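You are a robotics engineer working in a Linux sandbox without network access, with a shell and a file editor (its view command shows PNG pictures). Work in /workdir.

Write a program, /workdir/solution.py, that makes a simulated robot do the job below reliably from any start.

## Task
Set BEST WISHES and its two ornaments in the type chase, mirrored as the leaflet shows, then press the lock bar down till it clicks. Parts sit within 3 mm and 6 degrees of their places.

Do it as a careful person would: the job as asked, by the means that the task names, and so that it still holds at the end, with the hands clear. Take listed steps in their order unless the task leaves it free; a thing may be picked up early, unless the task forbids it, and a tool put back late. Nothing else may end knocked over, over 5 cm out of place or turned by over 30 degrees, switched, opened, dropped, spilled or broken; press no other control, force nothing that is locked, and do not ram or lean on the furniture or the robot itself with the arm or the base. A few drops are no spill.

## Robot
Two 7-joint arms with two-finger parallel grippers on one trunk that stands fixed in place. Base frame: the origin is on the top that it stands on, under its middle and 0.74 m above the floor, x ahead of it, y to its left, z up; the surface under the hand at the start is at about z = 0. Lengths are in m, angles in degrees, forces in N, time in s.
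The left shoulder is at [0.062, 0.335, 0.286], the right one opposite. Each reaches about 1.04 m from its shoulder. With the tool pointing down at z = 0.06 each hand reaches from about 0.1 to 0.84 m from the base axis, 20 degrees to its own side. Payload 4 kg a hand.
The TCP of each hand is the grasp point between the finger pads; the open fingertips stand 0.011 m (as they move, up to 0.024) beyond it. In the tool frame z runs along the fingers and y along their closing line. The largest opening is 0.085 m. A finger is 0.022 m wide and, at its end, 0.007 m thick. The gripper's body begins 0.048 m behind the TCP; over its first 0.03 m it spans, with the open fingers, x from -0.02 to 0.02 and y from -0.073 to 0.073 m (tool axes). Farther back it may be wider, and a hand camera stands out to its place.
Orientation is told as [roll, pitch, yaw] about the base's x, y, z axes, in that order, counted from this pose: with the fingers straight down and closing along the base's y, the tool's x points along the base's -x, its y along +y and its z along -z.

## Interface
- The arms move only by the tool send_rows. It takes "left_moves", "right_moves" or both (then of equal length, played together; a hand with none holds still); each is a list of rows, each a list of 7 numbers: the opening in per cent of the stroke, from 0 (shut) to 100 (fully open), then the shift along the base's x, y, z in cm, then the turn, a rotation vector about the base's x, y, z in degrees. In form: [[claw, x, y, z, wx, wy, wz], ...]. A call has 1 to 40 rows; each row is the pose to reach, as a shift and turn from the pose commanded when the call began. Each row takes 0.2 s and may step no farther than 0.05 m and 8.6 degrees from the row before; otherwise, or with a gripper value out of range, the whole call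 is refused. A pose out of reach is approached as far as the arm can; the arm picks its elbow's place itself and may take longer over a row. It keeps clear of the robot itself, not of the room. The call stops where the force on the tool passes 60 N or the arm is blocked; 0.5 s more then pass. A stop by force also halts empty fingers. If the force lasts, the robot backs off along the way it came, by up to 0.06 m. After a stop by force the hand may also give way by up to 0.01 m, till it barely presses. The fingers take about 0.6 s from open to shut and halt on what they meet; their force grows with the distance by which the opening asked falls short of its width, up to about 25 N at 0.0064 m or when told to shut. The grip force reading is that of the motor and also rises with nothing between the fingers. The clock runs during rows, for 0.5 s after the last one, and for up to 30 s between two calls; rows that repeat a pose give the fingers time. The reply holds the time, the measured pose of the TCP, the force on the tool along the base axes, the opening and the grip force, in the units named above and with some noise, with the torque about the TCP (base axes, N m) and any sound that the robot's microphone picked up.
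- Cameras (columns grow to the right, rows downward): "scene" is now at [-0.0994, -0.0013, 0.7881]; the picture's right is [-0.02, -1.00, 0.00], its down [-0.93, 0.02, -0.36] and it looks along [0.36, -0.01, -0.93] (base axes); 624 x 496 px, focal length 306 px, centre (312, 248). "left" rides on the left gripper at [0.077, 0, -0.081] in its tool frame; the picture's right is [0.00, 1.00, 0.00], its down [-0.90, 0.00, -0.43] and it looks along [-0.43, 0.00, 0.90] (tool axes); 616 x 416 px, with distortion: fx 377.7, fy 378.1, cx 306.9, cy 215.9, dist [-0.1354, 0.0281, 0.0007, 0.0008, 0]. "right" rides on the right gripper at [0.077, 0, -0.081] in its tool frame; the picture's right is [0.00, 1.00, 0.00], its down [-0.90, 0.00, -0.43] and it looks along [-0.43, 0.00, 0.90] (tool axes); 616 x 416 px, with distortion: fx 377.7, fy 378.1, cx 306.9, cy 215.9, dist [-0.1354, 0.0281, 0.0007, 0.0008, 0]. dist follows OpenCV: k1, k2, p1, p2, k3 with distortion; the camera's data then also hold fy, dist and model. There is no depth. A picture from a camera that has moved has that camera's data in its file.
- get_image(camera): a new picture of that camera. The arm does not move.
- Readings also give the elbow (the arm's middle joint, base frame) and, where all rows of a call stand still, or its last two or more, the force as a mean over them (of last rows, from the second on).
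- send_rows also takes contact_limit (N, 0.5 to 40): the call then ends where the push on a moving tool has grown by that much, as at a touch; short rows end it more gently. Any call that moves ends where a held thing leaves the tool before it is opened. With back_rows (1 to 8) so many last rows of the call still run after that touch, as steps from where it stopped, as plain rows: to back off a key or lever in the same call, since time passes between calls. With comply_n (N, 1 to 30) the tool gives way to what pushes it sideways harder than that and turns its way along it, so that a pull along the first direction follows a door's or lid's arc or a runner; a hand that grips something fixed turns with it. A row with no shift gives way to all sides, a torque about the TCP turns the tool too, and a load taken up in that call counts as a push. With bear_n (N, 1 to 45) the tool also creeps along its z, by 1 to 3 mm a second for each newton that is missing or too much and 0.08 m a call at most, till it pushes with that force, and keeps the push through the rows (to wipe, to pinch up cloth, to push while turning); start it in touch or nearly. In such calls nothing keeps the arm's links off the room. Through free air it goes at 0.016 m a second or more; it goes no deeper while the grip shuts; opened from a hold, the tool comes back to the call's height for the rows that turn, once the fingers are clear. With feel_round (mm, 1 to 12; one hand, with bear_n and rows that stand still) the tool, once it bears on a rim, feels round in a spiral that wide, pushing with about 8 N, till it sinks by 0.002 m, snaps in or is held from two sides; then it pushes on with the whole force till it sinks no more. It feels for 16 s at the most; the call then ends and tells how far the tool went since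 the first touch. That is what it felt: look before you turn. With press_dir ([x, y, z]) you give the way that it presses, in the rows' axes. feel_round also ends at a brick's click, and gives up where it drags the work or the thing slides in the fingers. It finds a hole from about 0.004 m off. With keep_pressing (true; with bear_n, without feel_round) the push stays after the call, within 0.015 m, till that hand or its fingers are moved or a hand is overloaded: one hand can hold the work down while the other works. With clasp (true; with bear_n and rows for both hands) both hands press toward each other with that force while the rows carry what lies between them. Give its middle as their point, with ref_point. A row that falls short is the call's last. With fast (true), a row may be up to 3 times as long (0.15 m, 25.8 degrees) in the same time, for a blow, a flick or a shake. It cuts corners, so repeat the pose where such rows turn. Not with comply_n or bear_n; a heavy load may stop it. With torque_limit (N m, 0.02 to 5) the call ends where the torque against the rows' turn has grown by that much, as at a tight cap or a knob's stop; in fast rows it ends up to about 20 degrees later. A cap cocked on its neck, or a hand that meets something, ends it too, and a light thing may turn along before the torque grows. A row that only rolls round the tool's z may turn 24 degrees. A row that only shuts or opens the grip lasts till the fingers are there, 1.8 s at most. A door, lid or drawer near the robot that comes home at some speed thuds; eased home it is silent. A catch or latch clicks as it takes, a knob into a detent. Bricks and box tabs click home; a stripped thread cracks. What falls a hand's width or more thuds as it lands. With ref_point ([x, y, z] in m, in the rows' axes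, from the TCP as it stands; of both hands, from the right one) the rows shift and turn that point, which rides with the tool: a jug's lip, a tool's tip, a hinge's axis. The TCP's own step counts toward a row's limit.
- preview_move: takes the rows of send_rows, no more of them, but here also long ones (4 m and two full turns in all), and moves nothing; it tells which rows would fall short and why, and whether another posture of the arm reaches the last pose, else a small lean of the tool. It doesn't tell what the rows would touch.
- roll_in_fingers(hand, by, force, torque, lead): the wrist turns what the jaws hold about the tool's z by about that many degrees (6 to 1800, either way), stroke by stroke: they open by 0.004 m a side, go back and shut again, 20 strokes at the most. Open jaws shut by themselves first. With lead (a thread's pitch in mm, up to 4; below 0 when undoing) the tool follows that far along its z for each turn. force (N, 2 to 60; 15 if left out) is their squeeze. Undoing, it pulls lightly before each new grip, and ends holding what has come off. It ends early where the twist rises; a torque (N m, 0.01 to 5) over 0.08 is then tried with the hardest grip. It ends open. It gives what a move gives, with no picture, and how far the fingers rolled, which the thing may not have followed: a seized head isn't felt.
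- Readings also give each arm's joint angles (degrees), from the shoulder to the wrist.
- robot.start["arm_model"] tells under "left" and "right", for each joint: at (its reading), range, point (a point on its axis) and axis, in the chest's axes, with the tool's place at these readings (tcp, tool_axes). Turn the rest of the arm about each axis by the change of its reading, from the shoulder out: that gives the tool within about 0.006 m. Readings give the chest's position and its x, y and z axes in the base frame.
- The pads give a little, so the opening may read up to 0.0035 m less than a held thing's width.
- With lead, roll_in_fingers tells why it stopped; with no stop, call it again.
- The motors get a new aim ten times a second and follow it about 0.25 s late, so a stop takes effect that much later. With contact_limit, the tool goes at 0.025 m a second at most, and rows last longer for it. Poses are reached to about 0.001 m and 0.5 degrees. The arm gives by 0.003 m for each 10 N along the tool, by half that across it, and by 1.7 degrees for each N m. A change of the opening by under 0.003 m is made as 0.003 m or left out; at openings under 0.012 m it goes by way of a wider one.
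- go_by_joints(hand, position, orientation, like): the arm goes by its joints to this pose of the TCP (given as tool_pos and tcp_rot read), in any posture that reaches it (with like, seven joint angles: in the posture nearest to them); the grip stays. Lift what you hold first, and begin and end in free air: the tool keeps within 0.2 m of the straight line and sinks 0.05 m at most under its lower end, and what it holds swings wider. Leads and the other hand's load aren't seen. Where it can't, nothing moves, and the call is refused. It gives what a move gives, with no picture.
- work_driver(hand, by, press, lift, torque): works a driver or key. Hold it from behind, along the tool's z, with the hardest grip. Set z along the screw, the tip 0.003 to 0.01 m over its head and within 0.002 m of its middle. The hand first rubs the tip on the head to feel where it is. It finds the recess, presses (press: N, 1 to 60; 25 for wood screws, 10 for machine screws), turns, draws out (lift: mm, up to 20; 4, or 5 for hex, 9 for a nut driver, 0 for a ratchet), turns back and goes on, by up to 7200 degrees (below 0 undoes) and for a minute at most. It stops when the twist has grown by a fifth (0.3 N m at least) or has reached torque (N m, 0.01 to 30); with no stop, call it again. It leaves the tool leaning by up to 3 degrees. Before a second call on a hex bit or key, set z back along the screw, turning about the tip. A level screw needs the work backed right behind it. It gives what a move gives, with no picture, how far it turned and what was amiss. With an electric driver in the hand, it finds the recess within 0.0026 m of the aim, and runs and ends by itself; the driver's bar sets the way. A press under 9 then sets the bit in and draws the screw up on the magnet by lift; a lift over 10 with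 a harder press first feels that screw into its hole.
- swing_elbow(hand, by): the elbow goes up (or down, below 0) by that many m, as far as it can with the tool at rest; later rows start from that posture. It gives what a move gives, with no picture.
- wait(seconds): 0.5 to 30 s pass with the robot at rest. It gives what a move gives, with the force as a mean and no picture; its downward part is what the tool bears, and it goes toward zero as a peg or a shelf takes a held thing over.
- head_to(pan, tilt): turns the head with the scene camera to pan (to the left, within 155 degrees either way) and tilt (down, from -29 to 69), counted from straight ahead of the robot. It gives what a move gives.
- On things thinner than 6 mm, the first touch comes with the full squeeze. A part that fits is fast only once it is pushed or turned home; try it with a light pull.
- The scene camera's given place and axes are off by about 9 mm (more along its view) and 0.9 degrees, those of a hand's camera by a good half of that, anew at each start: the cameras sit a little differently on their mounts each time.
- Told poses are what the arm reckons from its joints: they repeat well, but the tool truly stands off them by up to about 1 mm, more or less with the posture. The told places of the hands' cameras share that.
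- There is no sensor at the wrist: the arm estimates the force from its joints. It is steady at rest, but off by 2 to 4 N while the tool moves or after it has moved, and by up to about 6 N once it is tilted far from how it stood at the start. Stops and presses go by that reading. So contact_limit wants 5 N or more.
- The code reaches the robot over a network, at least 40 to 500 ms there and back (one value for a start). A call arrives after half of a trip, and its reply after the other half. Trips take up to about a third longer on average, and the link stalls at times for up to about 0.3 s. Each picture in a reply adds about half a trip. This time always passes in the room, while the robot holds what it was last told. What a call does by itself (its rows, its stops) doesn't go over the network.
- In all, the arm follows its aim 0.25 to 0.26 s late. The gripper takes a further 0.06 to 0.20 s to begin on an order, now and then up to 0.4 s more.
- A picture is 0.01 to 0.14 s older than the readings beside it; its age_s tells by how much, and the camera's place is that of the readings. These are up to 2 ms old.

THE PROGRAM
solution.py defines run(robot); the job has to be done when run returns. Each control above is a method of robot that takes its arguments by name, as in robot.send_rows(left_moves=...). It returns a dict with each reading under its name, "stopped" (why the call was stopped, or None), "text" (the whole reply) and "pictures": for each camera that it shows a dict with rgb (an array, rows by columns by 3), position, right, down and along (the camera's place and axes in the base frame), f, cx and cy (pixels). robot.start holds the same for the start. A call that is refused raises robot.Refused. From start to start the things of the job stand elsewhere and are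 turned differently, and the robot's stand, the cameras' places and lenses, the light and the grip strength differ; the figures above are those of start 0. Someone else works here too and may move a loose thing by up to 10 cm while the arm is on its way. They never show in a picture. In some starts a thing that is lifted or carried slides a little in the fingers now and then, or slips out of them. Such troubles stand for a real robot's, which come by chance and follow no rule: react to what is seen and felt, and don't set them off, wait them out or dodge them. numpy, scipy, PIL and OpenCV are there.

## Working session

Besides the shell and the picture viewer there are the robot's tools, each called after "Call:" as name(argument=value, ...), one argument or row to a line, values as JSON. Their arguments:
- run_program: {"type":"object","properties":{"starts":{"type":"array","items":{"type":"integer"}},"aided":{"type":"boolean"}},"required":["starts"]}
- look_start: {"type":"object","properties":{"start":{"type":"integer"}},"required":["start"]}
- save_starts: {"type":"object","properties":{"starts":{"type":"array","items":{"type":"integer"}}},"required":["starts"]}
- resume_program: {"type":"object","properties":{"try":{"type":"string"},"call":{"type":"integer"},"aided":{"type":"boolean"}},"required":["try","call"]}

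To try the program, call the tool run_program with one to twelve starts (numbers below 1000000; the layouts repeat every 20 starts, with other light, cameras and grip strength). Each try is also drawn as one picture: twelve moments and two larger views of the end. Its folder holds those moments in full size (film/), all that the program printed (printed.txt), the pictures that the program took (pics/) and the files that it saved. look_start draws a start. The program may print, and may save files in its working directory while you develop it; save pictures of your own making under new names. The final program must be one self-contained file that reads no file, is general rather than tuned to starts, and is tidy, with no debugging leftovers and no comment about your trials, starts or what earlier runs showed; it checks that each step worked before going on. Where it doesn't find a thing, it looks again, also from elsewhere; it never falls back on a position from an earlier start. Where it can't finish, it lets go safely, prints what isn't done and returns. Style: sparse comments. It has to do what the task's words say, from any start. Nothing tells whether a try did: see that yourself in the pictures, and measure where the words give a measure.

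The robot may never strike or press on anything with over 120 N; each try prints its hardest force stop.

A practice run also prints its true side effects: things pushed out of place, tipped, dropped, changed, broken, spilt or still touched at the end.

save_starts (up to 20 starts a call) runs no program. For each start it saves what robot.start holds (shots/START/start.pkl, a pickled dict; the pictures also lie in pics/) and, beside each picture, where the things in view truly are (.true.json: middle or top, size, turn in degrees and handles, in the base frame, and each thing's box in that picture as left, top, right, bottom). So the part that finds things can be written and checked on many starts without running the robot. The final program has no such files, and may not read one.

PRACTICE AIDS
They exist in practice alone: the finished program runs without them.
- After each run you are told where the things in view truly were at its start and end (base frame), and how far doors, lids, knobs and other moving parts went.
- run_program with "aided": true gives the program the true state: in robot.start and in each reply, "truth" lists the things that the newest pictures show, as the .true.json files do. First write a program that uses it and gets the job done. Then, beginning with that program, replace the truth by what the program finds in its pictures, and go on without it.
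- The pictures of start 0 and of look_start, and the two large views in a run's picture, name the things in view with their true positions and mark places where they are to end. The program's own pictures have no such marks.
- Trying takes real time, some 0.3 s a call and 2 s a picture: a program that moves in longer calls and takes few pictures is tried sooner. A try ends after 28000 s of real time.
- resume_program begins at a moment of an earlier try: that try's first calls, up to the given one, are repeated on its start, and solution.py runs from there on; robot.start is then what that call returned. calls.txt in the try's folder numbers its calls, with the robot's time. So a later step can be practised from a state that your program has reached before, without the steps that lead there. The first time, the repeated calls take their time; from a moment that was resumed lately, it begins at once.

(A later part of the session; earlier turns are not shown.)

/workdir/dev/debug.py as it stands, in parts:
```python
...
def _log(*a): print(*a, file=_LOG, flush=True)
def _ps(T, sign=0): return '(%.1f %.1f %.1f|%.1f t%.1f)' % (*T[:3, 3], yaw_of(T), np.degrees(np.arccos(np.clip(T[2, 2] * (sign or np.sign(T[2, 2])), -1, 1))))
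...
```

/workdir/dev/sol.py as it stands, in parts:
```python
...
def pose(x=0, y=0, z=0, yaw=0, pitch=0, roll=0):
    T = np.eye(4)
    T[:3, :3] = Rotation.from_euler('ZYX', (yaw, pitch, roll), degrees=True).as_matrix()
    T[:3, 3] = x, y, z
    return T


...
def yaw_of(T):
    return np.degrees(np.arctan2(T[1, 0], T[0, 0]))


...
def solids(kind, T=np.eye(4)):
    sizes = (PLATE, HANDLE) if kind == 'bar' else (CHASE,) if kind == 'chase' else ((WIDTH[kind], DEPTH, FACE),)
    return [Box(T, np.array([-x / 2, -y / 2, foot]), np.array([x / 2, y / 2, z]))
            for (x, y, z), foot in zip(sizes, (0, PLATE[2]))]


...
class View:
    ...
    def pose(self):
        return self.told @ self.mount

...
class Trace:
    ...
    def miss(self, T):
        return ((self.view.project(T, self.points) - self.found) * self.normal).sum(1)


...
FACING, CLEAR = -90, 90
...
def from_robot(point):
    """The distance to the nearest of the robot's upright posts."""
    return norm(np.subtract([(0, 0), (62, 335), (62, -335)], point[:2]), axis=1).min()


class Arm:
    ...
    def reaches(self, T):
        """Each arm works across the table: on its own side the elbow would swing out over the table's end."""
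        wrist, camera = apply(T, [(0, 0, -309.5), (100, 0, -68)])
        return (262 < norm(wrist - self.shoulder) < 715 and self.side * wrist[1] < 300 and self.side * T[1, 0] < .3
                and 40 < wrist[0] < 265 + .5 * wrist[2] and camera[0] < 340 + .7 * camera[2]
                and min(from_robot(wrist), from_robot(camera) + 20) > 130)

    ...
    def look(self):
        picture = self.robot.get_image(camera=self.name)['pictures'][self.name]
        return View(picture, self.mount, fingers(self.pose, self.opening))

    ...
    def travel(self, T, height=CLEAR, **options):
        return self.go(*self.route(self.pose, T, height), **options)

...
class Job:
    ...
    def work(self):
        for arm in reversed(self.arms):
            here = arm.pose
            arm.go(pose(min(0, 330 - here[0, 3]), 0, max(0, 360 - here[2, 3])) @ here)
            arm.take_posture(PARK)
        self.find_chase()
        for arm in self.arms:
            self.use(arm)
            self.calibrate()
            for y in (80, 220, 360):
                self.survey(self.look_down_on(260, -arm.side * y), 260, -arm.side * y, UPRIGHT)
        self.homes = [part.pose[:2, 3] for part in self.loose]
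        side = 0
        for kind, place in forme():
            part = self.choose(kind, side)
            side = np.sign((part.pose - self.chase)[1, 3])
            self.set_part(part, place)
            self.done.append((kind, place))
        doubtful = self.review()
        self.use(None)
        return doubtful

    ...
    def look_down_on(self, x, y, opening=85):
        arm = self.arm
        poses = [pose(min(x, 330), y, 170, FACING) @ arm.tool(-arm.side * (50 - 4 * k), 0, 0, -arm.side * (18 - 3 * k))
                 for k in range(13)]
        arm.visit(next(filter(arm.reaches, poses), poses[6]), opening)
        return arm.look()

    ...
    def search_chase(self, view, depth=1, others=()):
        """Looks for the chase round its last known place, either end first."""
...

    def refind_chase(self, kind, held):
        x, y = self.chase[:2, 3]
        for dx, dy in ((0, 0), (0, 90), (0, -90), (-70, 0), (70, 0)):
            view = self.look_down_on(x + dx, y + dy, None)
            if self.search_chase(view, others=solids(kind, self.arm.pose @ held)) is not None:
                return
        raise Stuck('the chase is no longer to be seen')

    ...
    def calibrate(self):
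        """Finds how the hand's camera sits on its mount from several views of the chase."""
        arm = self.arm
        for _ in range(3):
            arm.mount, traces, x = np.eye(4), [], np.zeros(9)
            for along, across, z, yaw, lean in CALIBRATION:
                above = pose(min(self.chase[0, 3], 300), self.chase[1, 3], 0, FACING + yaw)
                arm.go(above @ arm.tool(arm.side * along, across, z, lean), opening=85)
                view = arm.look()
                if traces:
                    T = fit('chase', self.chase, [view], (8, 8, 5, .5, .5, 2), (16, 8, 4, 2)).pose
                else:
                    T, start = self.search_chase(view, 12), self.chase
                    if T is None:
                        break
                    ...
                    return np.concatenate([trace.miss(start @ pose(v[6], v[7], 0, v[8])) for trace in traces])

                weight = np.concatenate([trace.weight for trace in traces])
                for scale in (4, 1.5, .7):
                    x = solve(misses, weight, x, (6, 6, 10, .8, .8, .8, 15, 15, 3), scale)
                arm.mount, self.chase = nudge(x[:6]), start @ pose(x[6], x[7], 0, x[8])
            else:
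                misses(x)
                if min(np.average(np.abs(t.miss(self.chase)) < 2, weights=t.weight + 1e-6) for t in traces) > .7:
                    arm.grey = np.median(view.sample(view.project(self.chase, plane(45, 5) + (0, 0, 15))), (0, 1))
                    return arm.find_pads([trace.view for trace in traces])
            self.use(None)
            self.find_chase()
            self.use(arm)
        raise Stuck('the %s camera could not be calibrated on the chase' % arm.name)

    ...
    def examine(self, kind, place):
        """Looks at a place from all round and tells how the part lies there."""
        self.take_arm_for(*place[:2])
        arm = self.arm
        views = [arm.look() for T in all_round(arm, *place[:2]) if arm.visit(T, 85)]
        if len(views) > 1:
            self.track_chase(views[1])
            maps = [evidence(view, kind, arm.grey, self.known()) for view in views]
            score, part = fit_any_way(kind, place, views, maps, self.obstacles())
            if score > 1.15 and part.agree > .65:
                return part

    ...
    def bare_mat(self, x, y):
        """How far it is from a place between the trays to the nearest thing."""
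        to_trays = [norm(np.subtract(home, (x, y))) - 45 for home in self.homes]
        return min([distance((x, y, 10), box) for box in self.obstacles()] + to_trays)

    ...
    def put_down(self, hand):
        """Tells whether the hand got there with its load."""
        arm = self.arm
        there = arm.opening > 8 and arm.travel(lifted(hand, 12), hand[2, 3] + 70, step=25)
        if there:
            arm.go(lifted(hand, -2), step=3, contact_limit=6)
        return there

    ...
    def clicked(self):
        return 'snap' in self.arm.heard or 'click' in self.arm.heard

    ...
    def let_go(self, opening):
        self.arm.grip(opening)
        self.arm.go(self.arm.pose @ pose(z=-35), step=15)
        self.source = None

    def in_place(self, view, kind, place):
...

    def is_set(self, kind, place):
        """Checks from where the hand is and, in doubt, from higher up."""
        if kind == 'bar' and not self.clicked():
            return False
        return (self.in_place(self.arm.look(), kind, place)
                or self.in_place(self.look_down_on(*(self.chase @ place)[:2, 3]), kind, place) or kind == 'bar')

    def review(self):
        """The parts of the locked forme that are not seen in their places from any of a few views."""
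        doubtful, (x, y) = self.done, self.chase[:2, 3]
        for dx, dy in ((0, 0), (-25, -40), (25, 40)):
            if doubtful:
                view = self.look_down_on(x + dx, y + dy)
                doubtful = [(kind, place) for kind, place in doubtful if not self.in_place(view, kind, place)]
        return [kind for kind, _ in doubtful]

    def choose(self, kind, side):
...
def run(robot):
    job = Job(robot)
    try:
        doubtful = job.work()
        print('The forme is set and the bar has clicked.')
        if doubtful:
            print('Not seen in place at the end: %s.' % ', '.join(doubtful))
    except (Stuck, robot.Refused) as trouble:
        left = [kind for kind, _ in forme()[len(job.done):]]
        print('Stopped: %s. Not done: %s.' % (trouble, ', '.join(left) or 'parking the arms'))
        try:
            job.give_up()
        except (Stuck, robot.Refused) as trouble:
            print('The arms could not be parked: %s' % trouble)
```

```bash
cd /workdir; cat src/d_strays.py src/e_arm.py src/f_grasps.py
```

```text
# ---- parts that have fallen and may lie any way ----

MIDDLE = pose(z=BODY / 2)
QUARTER_TURNS = [nudge([0, 0, 0, *v]) for v in Rotation.create_group('O').as_rotvec(degrees=True)]


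def skin(box, cell):
    """Points on the faces of a box, each with its outward normal times the area that it stands for."""
    size, rows = box.high - box.low, []
    for axis, side in product(range(3), (0, 1)):
        cuts = [np.linspace(.02, .98, int(length / cell) + 2) for length in size]
        cuts[axis] = [side]
        points = box.low + size * list(product(*cuts))
        normal = np.eye(3)[axis] * (2 * side - 1) * size.prod() / size[axis] / len(points)
        rows += [[*p, *normal] for p in points]
    return np.array(rows)


@lru_cache(None)
def surface(kind):
    """The skin of a part, and which of its points lie on the dark face."""
    boxes = solids(kind)
    if kind == 'bar':
        rows = np.concatenate([skin(box, 5) for box in boxes])
        return rows, np.zeros(len(rows), int)
    rows = skin(boxes[0]._replace(high=boxes[0].high - (0, 0, FACE - BODY)), 3.5)
    dark = (rows[:, 5] > 0) & on_glyph(kind, rows)
    rows[dark, 2] = FACE
    return rows, dark.astype(int)


def chase_solids(T):
    x, y, top = CHASE[0] / 2, CHASE[1] / 2, CHASE[2]
    spans = ((-x, x, -y, y, FLOOR), (-x, x, WALL, y, top), (-x, x, -y, -WALL, top), (-x, ROW_START, -y, y, top),
             (CHANNEL_END, x, -y, y, top), (-x, ROW_END, -RIB, RIB, top))
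    return [Box(T, np.array([a, c, 0]), np.array([b, d, z])) for a, b, c, d, z in spans]


def distance(points, box):
    p = apply(inv(box.pose), points)
    return np.maximum(box.low - p, p - box.high).max(-1)


def clearance(points, boxes, floor=0):
    return np.min([points[..., 2] - floor] + [distance(points, box) for box in boxes], axis=(0, -1))


def nearby(boxes, point, within):
    return [box for box in boxes if distance(point, box) < within]


def lowest(kind, T):
    return apply(T, surface(kind)[0][:, :3])[:, 2].min()


def levelled(T):
    """The nearest pose at which a face lies flat, turned about the part's middle."""
    axis = np.argmax(np.abs(T[2, :3]))
    turn = Rotation.align_vectors([np.eye(3)[axis] * np.sign(T[2, axis])], [T[2, :3]])[0]
    return T @ MIDDLE @ nudge([0, 0, 0, *-turn.as_rotvec(degrees=True)]) @ inv(MIDDLE)


def covered(view, boxes):
    mask = np.zeros(view.size[::-1], np.uint8)
    for box in boxes:
        pixels = view.project(box.pose, skin(box._replace(low=box.low - 1, high=box.high + 1), 20)[:, :3])
        cv2.fillConvexPoly(mask, cv2.convexHull(pixels.astype(np.int32)), 1)
    return mask


def evidence(view, kind, grey, known):
    """How much each pixel speaks for the body of a part that is not among the known ones, and for its face."""
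    r, g, b = np.moveaxis(cv2.GaussianBlur(view.rgb, (0, 0), .7) * grey.mean() / grey + 5, -1, 0)
    red, yellow, light = (r - g) / (r + g), (g - b) / (g + b), g / cv2.blur(g, (101, 101))
    body = red > .3 if kind == 'bar' else (yellow > .06) & (red > -.04) & (red < .3)
    body &= r - b > grey.mean() / 4
    face = np.where(body, -1, np.clip(.3 + 5 * red, -1, .3) + np.clip(2 - 4 * light, 0, .7))
    hand, wide = covered(view, view.hand), 2 * int(17 * view.focal[0] / view.pose[2, 3]) + 1
    table = cv2.morphologyEx(body | hand, cv2.MORPH_OPEN, np.ones((wide, wide)))
    maps = np.where(table | hand | covered(view, known), -.1, [2 * body - 1, face])
    return np.pad(maps, ((0, 0), (1, 1), (1, 1)))


def look_up(view, maps, points, layer=0):
    pixel = np.clip(view.project(np.eye(4), points) + 1.5, 0, view.size + 1).astype(int)
    return maps[layer, pixel[..., 1], pixel[..., 0]]


def blobs(view, maps, frame, half):
    """The places where something of a block's size is unaccounted for, likeliest first."""
    grid = apply(frame, plane(half, 2))
    image = (look_up(view, maps, grid) > 0).astype(np.float32)
    image = cv2.GaussianBlur(image, (0, 0), 3) - cv2.GaussianBlur(image, (0, 0), 12)
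    peaks = (image > .25) & (image == cv2.dilate(image, np.ones((21, 21))))
    return grid[peaks][np.argsort(-image[peaks])]


def fit_any_way(kind, place, views, maps, others):
    """Finds the pose of a part near place: by the colours that it covers, then by its edges."""
    rng, (rows, dark) = np.random.default_rng(0), surface(kind)

    def cover(poses):
        turned = poses[:, :3, :3].swapaxes(1, 2)
        points, normals = rows[:, :3] @ turned + poses[:, None, :3, 3], rows[:, 3:] @ turned
        score = 60 * np.minimum(clearance(points[:, ::3], near) + 2, 0)
        for view, seen in zip(views, maps):
            ray = view.pose[:3, 3] - poses[:, :3, 3]
            area = np.maximum(np.einsum('pki,pi->pk', normals, ray / norm(ray, axis=1)[:, None]), 0)
            score += (area * look_up(view, seen, points, dark)).sum(1) / len(views)
        return score

    def climb(poses, shift, turn, rounds):
        score = cover(poses)
        for k in np.geomspace(1, .3, rounds):
            steps = np.array([nudge(v) for v in rng.normal(0, k, (len(poses), 6)) * np.repeat((shift, turn), 3)])
            trial = poses @ MIDDLE @ steps @ inv(MIDDLE)
            gain = np.maximum(cover(trial) - score, 0)
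            poses[gain > 0], score = trial[gain > 0], score + gain
        return poses[np.argsort(-score)]

    def turned_every_way(centres):
        return np.array([T @ turn @ inv(MIDDLE) for T in centres for turn in QUARTER_TURNS])

    def refined(T):
        T = fit(kind, T, views, (2, 2, 2, 5, 5, 5), (6, 4, 2), others).pose
        may_lean = kind == 'bar' or nearby(near, T[:3, 3], 20)
        if np.abs(T[2, :3]).max() > (.995 if may_lean else .97):
            T = levelled(T)
            T = fit(kind, T, views, (2, 2, 2, *5 * np.abs(T[2, :3])), (4, 2), others).pose
        agree = np.mean([fit(kind, T, [view], (.7, .7, .7, 0, 0, 0), (3,), others).agree for view in views])
        score = 7.5 * cover(T[None])[0] / np.abs(rows[:, 3:]).sum() + agree
        return score, Fit(kind, facing(kind, T), agree, len(rows))

    near = nearby(others, place, 50)
    poses = climb(turned_every_way(pose(*place[:2], z, yaw) for z in (13, 30) for yaw in (0, 30, 60)), 6, 14, 35)
    found = [refined(T) for T in climb(poses[:24], 2, 7, 40)[:6]]
    for _ in range(2):
        leader = max(found, key=lambda f: f[0])[1]
        found += [refined(T) for T in climb(turned_every_way([leader.pose @ MIDDLE]), 1.2, 2, 20)[:16]]
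    return max(found, key=lambda f: f[0])


# ---- the arms ----

PARK, READY = (-10, -10, 0, 60, 0, 90, 90), (60, 28, 0, 82, 0, 70, 30)
TOOL_DOWN = np.diag([-1., 1, -1])
FACING, CLEAR = -90, 90


class Stuck(Exception):
    pass


def lifted(T, height):
    return pose(z=height) @ T


def from_robot(point):
    """The distance to the nearest of the robot's upright posts."""
    return norm(np.subtract([(0, 0), (62, 335), (62, -335)], point[:2]), axis=1).min()


class Arm:
    def __init__(self, robot, name):
        self.robot, self.name, self.side = robot, name, 1 if name == 'left' else -1
        self.reading, self.claw, self.heard = robot.start, 100., ''
        self.mount, self.offset, self.grey = np.eye(4), np.eye(4), np.ones(3)
        self.model, self.chest = robot.start['arm_model'][name], np.array(robot.start['chest position'])
        self.shoulder = 1000 * self.chest + (62, 335 * self.side, 0)

    @property
    def told(self):
        T = pose(*np.multiply(self.reading[self.name + '_tool_pos'], 1000))
        turn = Rotation.from_euler('xyz', self.reading[self.name + '_tcp_rot'], degrees=True)
        T[:3, :3] = turn.as_matrix() @ TOOL_DOWN
        return T

    @property
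    def pose(self):
        return self.told @ self.offset

    @property
    def opening(self):
        return 1000 * self.reading[self.name + '_gripper_width']

    def tool(self, x=0, y=0, z=0, lean=0):
        """The hand pointing down, closing along y, with its wrist leaning toward +x and its camera outboard."""
        return pose(x, y, z, pitch=lean) @ np.diag([self.side, -self.side, -1, 1])

    def reaches(self, T):
        """Each arm works across the table: on its own side the elbow would swing out over the table's end."""
        wrist, camera = apply(T, [(0, 0, -309.5), (100, 0, -68)])
        return (262 < norm(wrist - self.shoulder) < 715 and self.side * wrist[1] < 300 and self.side * T[1, 0] < .3
                and 40 < wrist[0] < 265 + .5 * wrist[2] and camera[0] < 340 + .7 * camera[2]
                and min(from_robot(wrist), from_robot(camera) + 20) > 130)

    def drawn_in(self, T):
        """T or, if it is too far, a pose that aims at the same place and leans toward the shoulder."""
        for lean in range(0, 31, 5):
            X = pose(*T[:3, 3] + (0, 1.5 * self.side * lean, lean / 2), roll=-self.side * lean) @ pose(*-T[:3, 3]) @ T
            if self.reaches(X):
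                return X

    def look(self):
        picture = self.robot.get_image(camera=self.name)['pictures'][self.name]
        return View(picture, self.mount, fingers(self.pose, self.opening))

    def find_pads(self, views):
        """Measures where the open pads are on the hand; the last of the views is of its present pose."""
        view = views[-1]
        view.rgb, view.hand = np.mean([v.rgb for v in views], 0), []
        pads = fit('pads', self.pose, [view], (3, 3, 3, 0, 0, 0), (12, 6, 3, 2))
        if merit(pads) > .8:
            self.offset = inv(self.told) @ pads.pose

    def take_posture(self, angles):
        M, T = self.model, np.eye(4)
        for point, axis, at, angle in zip(M['point'], M['axis'], M['at'], angles):
            T = T @ pose(*point) @ nudge([0, 0, 0, *(np.divide(axis, norm(axis)) * (angle - at))]) @ inv(pose(*point))
        turn = Rotation.from_matrix(T[:3, :3] @ np.transpose(M['tool_axes']) @ TOOL_DOWN)
        self.reading = self.robot.go_by_joints(hand=self.name, position=(apply(T, M['tcp']) + self.chest).tolist(),
                                               orientation=turn.as_euler('xyz', degrees=True).tolist(),
                                               like=[float(a) for a in angles])
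        if self.reading['stopped']:
            raise Stuck('the %s arm was stopped: %s' % (self.name, self.reading['stopped']))

    def moves(self, poses):
        start, goals = self.told, np.array(poses) @ inv(self.offset)
        rows = [np.r_[self.claw, (T - start)[:3, 3] / 10, turn_of(T @ inv(start))].tolist() for T in goals]
        return {self.name + '_moves': rows}

    def can_follow(self, *waypoints):
        return 'short' not in self.robot.preview_move(**self.moves(waypoints))['text']

    def send(self, poses, **options):
        self.reading = self.robot.send_rows(**self.moves(poses), **options)
        self.heard += ''.join(line for line in self.reading['text'].splitlines() if line.startswith('heard'))
        return not self.reading['stopped'] and close_to(self.pose, poses[-1], 4, 4)

    def go(self, *waypoints, step=40, opening=None, **options):
        """Moves along straight lines through the waypoints; tells whether the hand got there."""
        if opening is not None:
            self.claw = min(100., opening / .85)
        path = [self.pose]
        for T in waypoints:
            last = path[-1]
            way = np.r_[apply(inv(last), T[:3, 3]), turn_of(inv(last) @ T)]
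            count = int(max(norm(way[:3]) / step, norm(way[3:]) / 7.5)) + 1
            path += [last @ nudge(way * k / count) for k in range(1, count + 1)]
        parts = [path[first:first + 39] for first in range(1, len(path), 39)]
        return all(self.send(part + part[-1:], **options) for part in parts)

    def route(self, start, end, height):
        """Rises, crosses over no lower than height and comes down; in a wide turn the camera passes outboard."""
        up, over = (lifted(T, max(0, height - T[2, 3])) for T in (start, end))
        path = [up] if start[2, 3] < height - 2 else []
        if norm(turn_of(inv(up) @ over)) > 130:
            path.append(pose(*(up + over)[:3, 3] / 2, FACING) @ self.tool())
        return path + ([over, end] if end[2, 3] < height - 2 else [end])

    def travel(self, T, height=CLEAR, **options):
        return self.go(*self.route(self.pose, T, height), **options)

    def stand_by(self):
        self.go(lifted(self.pose, max(0, 150 - self.pose[2, 3])))
        self.take_posture(READY)

    def visit(self, T, opening):
        """Travels to T, afresh from the usual posture if the arm gets in its own way."""
        if self.travel(T, opening=opening):
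            return True
        self.stand_by()
        return self.travel(T)

    def grip(self, opening):
        self.claw = min(100., opening / .85)
        self.send([self.pose])


# ---- ways to hold a part ----

# grasp is the hand in the part's frame; rest is where the hand puts the part down, None if it goes into the chase.
Way = namedtuple('Way', 'arm grasp span opening rest')
LEANS = range(-50, 51, 10)
TRAY_RIM = 13.5


def span(kind):
    return HANDLE[1] if kind == 'bar' else DEPTH


def setting_grasp(arm, kind, lean):
    """Clear of the chase's top and of the neighbour in the row."""
    s, c = np.sin(np.radians(lean)), np.cos(np.radians(lean))
    if kind == 'bar':
        x, z = 2.5, PLATE[2] + 2.5
    else:
        x, z = max(0, 13 - WIDTH[kind] / 2), CHASE[2] - FLOOR + 1.5
    tip = fingertip(span(kind))
    return arm.tool(x + max(0, -12 * s) + tip * s, 0, z + 11 * abs(s) + tip * c, lean)


@lru_cache(None)
def hand_points(width, slack):
    """Points on the fingers as they close on width, on the gripper's body and on the camera."""
    tip, inner = fingertip(width), (width + slack) / 2
    boxes = (((-11, width / 2, tip - 38), (11, inner + 7.5, tip), 6),
             ((-14, inner + 7, tip - 50), (14, inner + 20, tip - 17), 12),
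             ((-20, 0, -78), (20, 73, -40), 16), ((-56, 0, -160), (40, 50, -78), 22),
             ((50, 0, -105), (100, 25, -68), 16), ((45, 0, -165), (88, 48, -105), 22))
    half = np.concatenate([skin(Box(None, np.array(a), np.array(b)), cell)[:, :3] for a, b, cell in boxes])
    return np.r_[half, half * (1, -1, 1)]


def best_opening(hand, width, obstacles, floor=0):
    """The room that the fingers have between the part and other things, and the opening that gives it."""
    return max((min(slack / 2, clearance(apply(hand, hand_points(width, slack)), obstacles, floor)), width + slack)
               for slack in (16, 11, 8, 5) if width + slack < 85)


def any_grasps(part, obstacles, on_bare_mat):
    """Grasps across any side of the part from above, each with its cost, its span and its opening."""
    boxes, T, pad = solids(part.kind), part.pose, plane(10, 2).reshape(-1, 3)[:, (0, 2, 1)]
    floor = np.clip(lowest(part.kind, T), 0, 4)
    for box, turn, lean, along in product(boxes, QUARTER_TURNS, range(-40, 50, 10), (0, -6, 6)):
        axes = pose(*(box.low + box.high) / 2) @ turn @ pose(pitch=lean)
        if (T @ axes)[2, 2] > -.6:
            continue
        width = round(np.abs(axes[:3, 1]) @ (box.high - box.low), 1)
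        others, options = obstacles + [other._replace(pose=T) for other in boxes if other is not box], []
        for depth in (4, 0, -4, -8):
            tip = axes @ pose(along, 0, depth)
            area, G = 4 * (distance(apply(tip, pad - (0, 0, 11)), box) < 0).sum(), tip @ pose(z=-fingertip(width))
            low = apply(T @ tip, [(-11, 0, 0), (11, 0, 0)])[:, 2].min()
            if area >= 50 and low > floor + 1.5:
                room, opening = best_opening(T @ G, width, others, floor)
                risk = 50 * max(0, 3 - room) + (0 if on_bare_mat else 15 * max(0, TRAY_RIM - low))
                if room > .8:
                    options.append((risk + max(0, 200 - area) / 5 + abs(along), G, width, opening))
        if options:
            yield min(options, key=lambda option: option[0])


def awkwardness(kind, T):
    """How far a part that lies flat is from standing upright and facing the way of the chase."""
    if T[2, 2] < .5:
        return 100 * (1 - T[2, 2]) + 40 * (1 - np.abs(T[0, :2]).max()) + 60
    return 50 * (1 - facing(kind, T)[0, 1])


def rests(arm, kind, G):
    """Ways to turn the hand so that the part settles on a face, each with its cost."""
    for lean in LEANS:
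        hand = arm.tool(lean=lean)
        X = hand @ inv(G)
        flat, tilt = levelled(X), np.degrees(np.arccos(min(1, np.abs(X[2, :3]).max())))
        if tilt < 20.5:
            hand = pose(*-(X @ MIDDLE)[:2, 3], -lowest(kind, X)) @ hand
            for yaw in range(-90, 91, 15):
                turn = pose(yaw=FACING + yaw)
                yield awkwardness(kind, turn @ flat) + tilt + abs(lean) / 5 + abs(yaw) / 8, turn @ hand
```

```bash
cd /workdir; cat dev/build.sh dev/stress.sh dev/debug.py dev/ev.sh; ls dev runs | head -150; cat src/b_glyphs.py
```

```text
#!/bin/bash
cd /workdir; cat src/[a-z]_*.py > dev/sol.py
if [ "$1" = dbg ]; then cat dev/sol.py dev/debug.py > solution.py; elif [ "$1" = final ]; then cp dev/sol.py solution.py; fi
#!/bin/bash
cd /workdir; dev/build.sh; (cat dev/sol.py dev/debug.py dev/drop2.py; echo "_P = ${1:-.35}") > solution.py


# ======== development logging ========
import pickle as _pk, sys as _sys, time as _time
np.set_printoptions(precision=1, suppress=True, linewidth=220)
_LOG = open('log.txt', 'w'); _SHOTS = []; _KNOWN = []
def _log(*a): print(*a, file=_LOG, flush=True)
def _ps(T, sign=0): return '(%.1f %.1f %.1f|%.1f t%.1f)' % (*T[:3, 3], yaw_of(T), np.degrees(np.arccos(np.clip(T[2, 2] * (sign or np.sign(T[2, 2])), -1, 1))))
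def _who(n=2):
    f = _sys._getframe(n); names = []
    while f and len(names) < 3:
        if f.f_code.co_name[0] not in '_<' and f.f_code.co_name not in ('run', 'work', 'go', 'travel'): names.append(f.f_code.co_name)
        f = f.f_back
    return '<'.join(names)
_send = Arm.send
def _s(self, rows, **o):
    ok = _send(self, rows, **o); r = self.reading; e = (self.pose - rows[-1])[:3, 3]
    _log('   %.0f %s %s n%d' % (r['time'], _who(), _ps(self.pose), len(rows)), 'e', e, 'F', np.array(r[self.name + '_wrist_force']), 'w%.1f' % self.opening,
         [l[:110] for l in r['text'].split('\n') if not l.startswith(('left_', 'right_', 'chest', 'head', 'time', 'left joints', 'right joints'))] or '')
    return ok
Arm.send = _s
_look = Arm.look
def _l(self):
    r = self.robot.get_image(camera=self.name); p = r['pictures'][self.name]
    _SHOTS.append(dict(p, name=_who(), cam=self.name, T=self.pose, grey=self.grey, w=self.opening, mount=self.mount, truth=r.get('truth')))
    _log('   pic', len(_SHOTS) - 1, _who())
    for t in r.get('truth') or []:
        if not any(w in t['name'] for w in ('block', 'bar', 'chase', 'tray')): continue
        c = np.array(t['centre']) * 1e3; key = t['name']
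        if not any(k == key and norm(c - o) < 2.5 for k, o in _KNOWN):
            if 'tray' not in key or any(k == key for k, o in _KNOWN): _log('   TRUTH', key, c, 'foot', t['foot_top_z'][0] * 1e3, 'yaw', t['yaw'], 'tilt', t['tilt'])
            _KNOWN.append((key, c))
    return View(p, self.mount, fingers(self.pose, self.opening))
Arm.look = _l
_best = best
def best(fits):
    f = _best(fits)
    if f and _sys._getframe(1).f_code.co_name != 'find_parts': _log('   fit', _who(), f.kind, _ps(f.pose), 'agree %.2f/%d' % (f.agree, f.edges))
    return f
_fit = fit
def fit(*a, **k):
    f = _fit(*a, **k)
    if _sys._getframe(1).f_code.co_name == 'in_place': _log('   placed', f.kind, _ps(inv(a[1]) @ f.pose), 'agree %.2f/%d' % (f.agree, f.edges))
    return f
def _wrap(name, after=None):
    g = getattr(Job, name)
    def h(self, *a, **k):
        if not after: _log(name.upper(), *[x for x in a if isinstance(x, str)], *[x.kind + _ps(x.pose, 1) for x in a if isinstance(x, Fit)])
        r = g(self, *a, **k)
        if after: _log(name.upper(), after(self, a, r))
        return r
    setattr(Job, name, h)
for _n in ('pick', 'seek', 'refind_chase', 'find_chase', 'give_up', 'put_back', 'review'): _wrap(_n)
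_wrap('calibrate', lambda s, a, r: (s.arm.name, s.arm.mount[:3, 3], turn_of(s.arm.mount), s.arm.offset[:3, 3], _ps(s.chase)))
_wrap('survey', lambda s, a, r: ' '.join('%s%s%.2f' % (p.kind, _ps(p.pose), p.agree) for p in r))
_wrap('plan', lambda s, a, r: '%s span %.1f opening %.1f' % (r.arm.name, r.span, r.opening) + ('' if r.rest is None else ' ROUNDABOUT ' + _ps(a[0].pose @ r.grasp) + ' -> ' + _ps(r.rest) + ' part ' + _ps(r.rest @ inv(r.grasp), 1)))
_faw = fit_any_way
def fit_any_way(kind, place, views, *a):
    sc, f = _faw(kind, place, views, *a); _log("EXAMINE", len(_SHOTS) - len(views), kind, place, len(views), 'views', _ps(f.pose, 1), 'mid', (f.pose @ pose(z=11.5))[:3, 3], 'score %.2f agree %.2f' % (sc, f.agree)); return sc, f
_cf = Arm.can_follow
def _c(self, *w):
    t = self.robot.preview_move(**self.moves(w))['text']
    if 'short' in t: _log('   PREVIEW', self.name, _ps(w[-4 if len(w) > 3 else 1]), _ps(w[-1]), t.split('short: ')[1][:70])
    return 'short' not in t
Arm.can_follow = _c
_wrap('in_hand', lambda s, a, r: 'change ' + _ps(inv(a[2]) @ r))
_run = run
def run(robot):
    t = _time.time()
    for u in robot.start.get('truth', []):
        _KNOWN.append((u['name'], np.array(u.get('centre', [0, 0, 0])) * 1e3))
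        if 'chase' in u['name']: _log('TRUECHASE', *np.array(u['centre'][:2]) * 1e3, u['yaw'])
    try: _run(robot)
    finally:
        _log('real', _time.time() - t)
        _SHOTS[:] = _SHOTS[:400]
        for p in _SHOTS: p['rgb'] = cv2.imencode('.png', p['rgb'])[1]
        _pk.dump(_SHOTS, open('shots.pkl', 'wb'))
_ELB = [0]
_send2 = Arm.send
def _s2(self, rows, **o):
    ok = _send2(self, rows, **o); e = np.array(self.reading[self.name + '_elbow']) * 1e3
    if self.side * e[1] > 480 or e[2] < 400: _log('   ELBOW', self.name, e, _ps(self.pose), np.array(self.reading[self.name + '_joint angles']))
    return ok
Arm.send = _s2
_faw2 = fit_any_way; _CASES = []
def fit_any_way(kind, place, views, maps, others):
    sc, f = _faw2(kind, place, views, maps, others)
    _CASES.append(dict(kind=kind, place=place, first=len(_SHOTS) - len(views), n=len(views), others=[tuple(b) for b in others], pose=f.pose, score=sc, agree=f.agree))
    _pk.dump(_CASES, open('cases.pkl', 'wb'))
    return sc, f
#!/bin/bash
for d in "$@"; do echo "== $d"; grep -E "^(DROP|EXAMINE|GIVE|REFIND|PUT_BACK|real)|ROUNDABOUT|visit.*out of reach|put_down.*out of reach|leant|heard.*(thud|crack)|stopped" $d/log.txt | grep -v "changed by as much" | cut -c1-${W:-190}; done
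dev:
base.py
build.sh
cases0.pkl
cases10.pkl
cases14.pkl
cases3.pkl
collect.py
common.py
data.py
debug.py
drop1.py
drop2.py
ev.sh
geo.py
gl.pkl
gl2.pkl
kin.py
m1.py
m2.py
m3.py
m4.py
m5.py
m6.py
m7.py
m8.py
mkglyph.py
mkpoly0.py
mont.py
mot.py
mount_0_left.npy
mount_0_right.npy
mount_2_left.npy
mount_2_right.npy
mount_3_left.npy
mount_3_right.npy
mount_5_left.npy
mount_5_right.npy
mount_8_left.npy
mount_8_right.npy
mount_9_left.npy
mount_9_right.npy
o.png
poly.pkl
poly0.pkl
poly1.pkl
side.py
sol.py
sol_old.py
src_v1
src_v2
stress.sh
summ.py
t1.py
t10.py
t11.py
t12.py
t13.py
t14.py
t15.py
t16.py
t17.py
t18.py
t19.py
t2.py
t20.py
t3.py
t4.py
t5.py
t6.py
t7.py
t8.py
t9.py
v1.py
v2.py
views.pkl
vis0.py
x1.npy

runs:
002_start1
003_start0
004_start0
005_start0
006_start0
006_start2
006_start3
006_start5
006_start8
006_start9
007_start0
008_start1
008_start2
008_start3
008_start4
008_start5
008_start6
008_start7
008_start8
009_start0
010_start10
010_start11
010_start12
010_start13
010_start14
010_start9
011_start0
011_start10
011_start14
011_start3
012_start1
012_start10
012_start2
013_start1
013_start10
013_start15
013_start16
013_start17
013_start18
014_start16
014_start17
014_start19
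014_start23
014_start24
014_start26
# Outlines of the raised, mirrored faces: x,y in 0.1 mm; ' / ' begins a hole.
GLYPHS = {
    'heart': '0,-79 26,-46 61,-15 84,12 91,38 84,61 65,78 42,83 17,75 -1,58 -19,73 -43,83 -65,78 -84,61 -91,38 '
             '-84,12 -62,-16 -26,-46',
    'daisy': '70,-28 88,-15 96,1 90,15 68,28 74,54 68,66 51,75 28,72 15,88 -1,95 -16,91 -30,71 -53,75 -68,68 '
             '-75,53 -70,28 -90,15 -96,0 -90,-15 -70,-29 -75,-53 -68,-68 -53,-75 -29,-70 -16,-90 0,-96 15,-89 '
             '28,-71 52,-75 67,-66 74,-53',
    'B': '83,-105 83,104 -5,104 -46,100 -69,79 -77,52 -70,25 -42,3 -71,-7 -86,-26 -87,-60 -76,-84 -48,-101 '
         '-12,-103 / -5,19 -24,26 -34,47 -27,66 -3,71 49,70 49,20 / -13,-73 -37,-65 -45,-41 -35,-20 -10,-13 '
         '48,-14 50,-72',
    'E': '-71,-104 72,-105 74,105 -65,105 -65,72 37,71 36,19 -58,17 -58,-15 36,-16 37,-72 -71,-73',
    'H': '-93,-104 -47,-104 -47,-13 48,-13 50,-104 97,-104 94,104 50,104 48,23 -46,23 -48,105 -94,105',
    'I': '-26,-104 27,-104 28,103 -25,105',
    'S': '-21,-105 16,-104 38,-100 63,-86 76,-61 77,-53 76,-47 47,-42 23,-72 -11,-72 -28,-69 -41,-54 -39,-35 '
         '-30,-24 38,-5 60,11 66,22 72,40 68,67 59,87 43,96 17,105 -28,104 -57,89 -69,76 -72,58 -63,48 -39,51 '
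         '-24,71 -4,75 23,73 34,56 25,30 -52,7 -66,-4 -79,-28 -77,-54 -71,-80 -51,-94',
    'T': '-18,-105 20,-105 21,70 74,72 74,103 -75,104 -75,72 -17,72',
    'W': '-129,104 -82,-105 -34,-104 -1,50 33,-104 81,-104 128,104 89,104 55,-57 21,104 -23,104 -59,-57 -90,104',
}
```

View /workdir/start0/pics/000_scene.png

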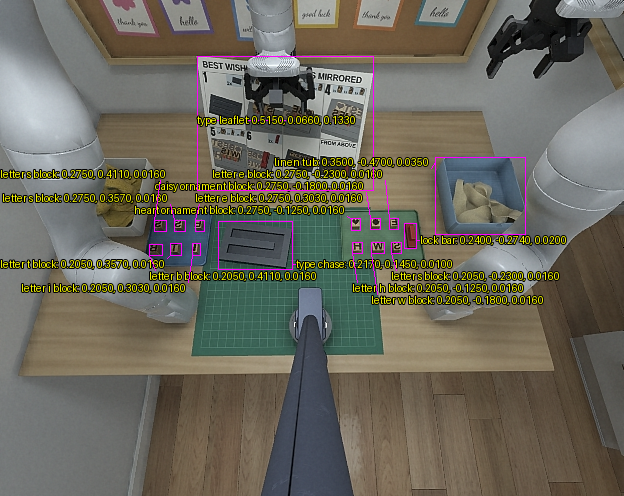

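```bash
cd /workdir; cat dev/drop2.py; cat dev/common.py; ls shots | head -30
```

```text
# ======== stress test: parts dropped on purpose ========
_insert = Job.insert; _DROPPED = set(); _RNG = []
def _ins(self, kind, place, held):
    if not _RNG: _RNG.append(np.random.default_rng(int(abs(self.chase[0, 3] * 100))))
    rng = _RNG[0]
    if len(self.done) not in _DROPPED:
        _DROPPED.add(len(self.done))
        if rng.random() < _P:
            arm = self.arm; here = arm.pose @ held; goal = self.chase @ lifted(place, 33)
            u = rng.choice([rng.uniform(.1, .7), rng.uniform(.7, 1)])
            X = here.copy(); X[:3, 3] += u * (goal - here)[:3, 3]
            v = rng.normal(size=3); v[2] = 0; v *= rng.choice([0, 10, 25]) / norm(v)
            X = lifted(X, 8 if v.any() else 0) @ nudge([0, 0, 0, *v])
            Y = X.copy(); Y[:3, 3] -= (goal - here)[:3, 3] / norm((goal - here)[:3, 3]) * 70
            arm.go(Y @ inv(held), step=25)
            d = (X - Y)[:3, 3] / 10
            arm.reading = self.robot.send_rows(**{arm.name + '_moves': [[0 if k < 2 else 100, *(d * k / 3.5).tolist(), 0, 0, 0] for k in range(1, 6)]})
            _log('DROP', kind, _ps(X)); arm.grip(0)
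            return False
    return _insert(self, kind, place, held)
Job.insert = _ins
import sys; sys.path.insert(0,'/workdir/dev')
import sol; from sol import *; from data import load; from mont import mont; import pickle,time
np.set_printoptions(precision=2,suppress=True,linewidth=200)
def kind_of(n):
    if 'bar' in n: return 'bar'
    if 'chase' in n: return 'chase'
    if 'block' not in n: return None
    return n.split()[1].upper() if 'letter' in n else n.split()[0]
def TP(t): return pose(t['centre'][0]*1e3,t['centre'][1]*1e3,t['foot_top_z'][0]*1e3,t['yaw'])
def mkview(p,s):
    T=p['T'].copy(); w=p['w']
    if w<1: T[:3,3]*=1000; w*=1000
    return View(p,np.load(f'/workdir/dev/mount_{s}_{p["cam"]}.npy'),fingers(T,w))
def draw(v,items,scale=2,crop=None):
    im=cv2.resize(np.clip(v.rgb*1.5,0,255).astype(np.uint8),None,fx=scale,fy=scale,interpolation=cv2.INTER_CUBIC)
    for kind,T,others in items:
        t=Trace(v,kind,T,2,others); m=t.miss(T)
        for uv,mm,st in zip(v.project(T,t.points),m,t.strength):
            cv2.circle(im,tuple(np.round((uv+.5)*scale-.5).astype(int)),1,(0,255,0) if abs(mm)<1.2 and st>(1.2 if kind=='chase' else 2) else (255,0,0),-1)
    if crop is not None:
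        x,y=(np.array(crop[:2])*scale).astype(int); h=int(crop[2]*scale); im=cv2.copyMakeBorder(im,h,h,h,h,0)[y:y+2*h,x:x+2*h]
    return im
def shots(d):
    S=pickle.load(open(d+'/shots.pkl','rb'))
    for p in S: p['rgb']=cv2.imdecode(p['rgb'],1)
    return S
def view_of(p): return View(p,p['mount'],fingers(p['T'],p['w']))
def recal(S,cam,tc):
    Q=[q for q in S if q['cam']==cam and 'calibrate' in q['name']][-7:]
    m=[q for q in S if q['cam']==cam and 'calibrate' not in q['name']][0]['mount']
    V=[View(q,m,fingers(q['T'],q['w'])) for q in Q]
    tr=[Trace(v,'chase',fit('chase',tc,[v],(8,8,5,.5,.5,2),(16,8,4,2)).pose,2) for v in V]
    def misses(v):
        for t in tr: t.view.mount=nudge(v[:6])
        return np.concatenate([t.miss(tc@pose(v[6],v[7],0,v[8])) for t in tr])
    w=np.concatenate([t.weight for t in tr]); x=np.zeros(9)
    for sc in (8,4,4,1.5,.7): x=solve(misses,w,x,(6,6,10,.8,.8,.8,15,15,3),sc)
    return nudge(x[:6]),tc@pose(x[6],x[7],0,x[8])
0
1
10
11
12
13
14
15
16
17
18
19
2
3
4
5
6
7
8
9
```

```bash
cd /workdir; cp -r src dev/src_v3; python - <<'E'
p='src/g_job.py'; s=open(p).read()
def rep(a,b):
    global s
    assert s.count(a)==1,(a,s.count(a))
    s=s.replace(a,b)
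rep("""    def refind_chase(self, kind, held):
        x, y = self.chase[:2, 3]
        for dx, dy in ((0, 0), (0, 90), (0, -90), (-70, 0), (70, 0)):
            view = self.look_down_on(x + dx, y + dy, None)
            if self.search_chase(view, others=solids(kind, self.arm.pose @ held)) is not None:
                return
""","""    def refind_chase(self, kind=None, held=None):
        """Gives a view of the chase from higher up; the hand may be holding a part."""
        for shift in ((0, 0), (0, 90), (0, -90), (-70, 0), (70, 0)):
            view = self.look_down_on(*self.chase[:2, 3] + shift, None if kind else 85)
            if self.search_chase(view, others=solids(kind, self.arm.pose @ held) if kind else ()) is not None:
                return view
""")
rep("""    def is_set(self, kind, place):
        \"\"\"Checks from where the hand is and, in doubt, from higher up.\"\"\"
        if kind == 'bar' and not self.clicked():
            return False
        return (self.in_place(self.arm.look(), kind, place)
                or self.in_place(self.look_down_on(*(self.chase @ place)[:2, 3]), kind, place) or kind == 'bar')

    def review(self):
        \"\"\"The parts of the locked forme that are not seen in their places from any of a few views.\"\"\"
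        doubtful, (x, y) = self.done, self.chase[:2, 3]
        for dx, dy in ((0, 0), (-25, -40), (25, 40)):
            if doubtful:
                view = self.look_down_on(x + dx, y + dy)
                doubtful = [(kind, place) for kind, place in doubtful if not self.in_place(view, kind, place)]
        return [kind for kind, _ in doubtful]
""","""    def unconfirmed(self, parts):
        \"\"\"The kinds of those parts that are not seen in their places from any of a few views.\"\"\"
        for shift in (None, (-25, -40), (25, 40)):
            if parts:
                view = self.look_down_on(*self.chase[:2, 3] + shift) if shift else self.refind_chase()
                parts = [(kind, place) for kind, place in parts if not self.in_place(view, kind, place)]
        return [kind for kind, _ in parts]

    def is_set(self, kind, place):
        if kind == 'bar':
            return self.clicked()
        return self.in_place(self.arm.look(), kind, place) or not self.unconfirmed([(kind, place)])
""")
rep("doubtful = self.review()","doubtful = self.unconfirmed(self.done)")
rep("above = pose(min(self.chase[0, 3], 300), self.chase[1, 3], 0, FACING + yaw)","above = pose(np.clip(self.chase[0, 3], 200, 300), self.chase[1, 3], 0, FACING + yaw)")
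rep("""                if min(np.average(np.abs(t.miss(self.chase)) < 2, weights=t.weight + 1e-6) for t in traces) > .7:
""","""                shares = [np.average(np.abs(t.miss(self.chase)) < 2, weights=t.weight + 1e-6)
                          for t in traces if t.count > 20]
                if len(shares) > 4 and min(shares) > .7:
""")
rep("if score > 1.15 and part.agree > .65:","if score > 1.15 and part.agree > (.8 if part.pose[2, 2] > .9 else .6):")
rep("""    except (Stuck, robot.Refused) as trouble:
        left =""","""    except Exception as trouble:
        left =""")
rep("""        except (Stuck, robot.Refused) as trouble:
            print('The arms""","""        except (Stuck, robot.Refused) as trouble:
            print('The arms""")
open(p,'w').write(s)
p='dev/debug.py'; s=open(p).read()
rep("'put_back', 'review')","'put_back', 'unconfirmed')")
s+='''
_give = Job.give_up
def _gu(self):
    import traceback; _log(traceback.format_exc()); return _give(self)
Job.give_up = _gu
'''
open(p,'w').write(s)
E
cat > dev/drop3.py <<'E'

# ======== stress test: parts moved on purpose to bare table ========
_pick = Job.pick; _MOVED = set(); _RNG = []
def _pk2(self, part, way):
    if not _RNG: _RNG.append(np.random.default_rng(int(abs(self.chase[0, 3] * 100))))
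    rng = _RNG[0]
    held = _pick(self, part, way)
    if held is not None and len(self.done) not in _MOVED:
        _MOVED.add(len(self.done))
        if rng.random() < _P:
            arm = self.arm
            for _ in range(300):
                a, d = rng.uniform(0, 2 * np.pi), rng.uniform(60, 105)
                X = pose(part.pose[0, 3] + d * np.cos(a), part.pose[1, 3] + d * np.sin(a), 0, yaw_of(part.pose) + rng.uniform(-35, 35))
                if self.bare_mat(*X[:2, 3]) > 22 and arm.reaches(X @ inv(held)) and X[0, 3] < 345 and abs(X[1, 3] - 70) > 170 and -330 < X[1, 3] < 420 and from_robot(X[:3, 3]) > 110: break
            else: return held
            back = arm.pose
            self.put_down(X @ inv(held)); self.let_go(way.span + 9)
            _log('DROP moved', part.kind, _ps(part.pose), '->', _ps(X))
            arm.travel(back)
            return None
    return held
Job.pick = _pk2
E
cat > dev/stress3.sh <<'E'
#!/bin/bash
cd /workdir; dev/build.sh; (cat dev/sol.py dev/debug.py dev/drop3.py; echo "_P = ${1:-.35}") > solution.py
E
chmod +x dev/stress3.sh; dev/stress3.sh .4; python -c "import ast;ast.parse(open('solution.py').read())"; awk 'length>120' src/*.py
```

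```text
  File "<stdin>", line 12
    ""","""    def refind_chase(self, kind=None, held=None):
        ^^^^^^^^^^^^^^^^^^^^^^^^^^^^^^^^^^^^^^^^^^^^^^^^^^^^
SyntaxError: invalid syntax. Perhaps you forgot a comma?
```

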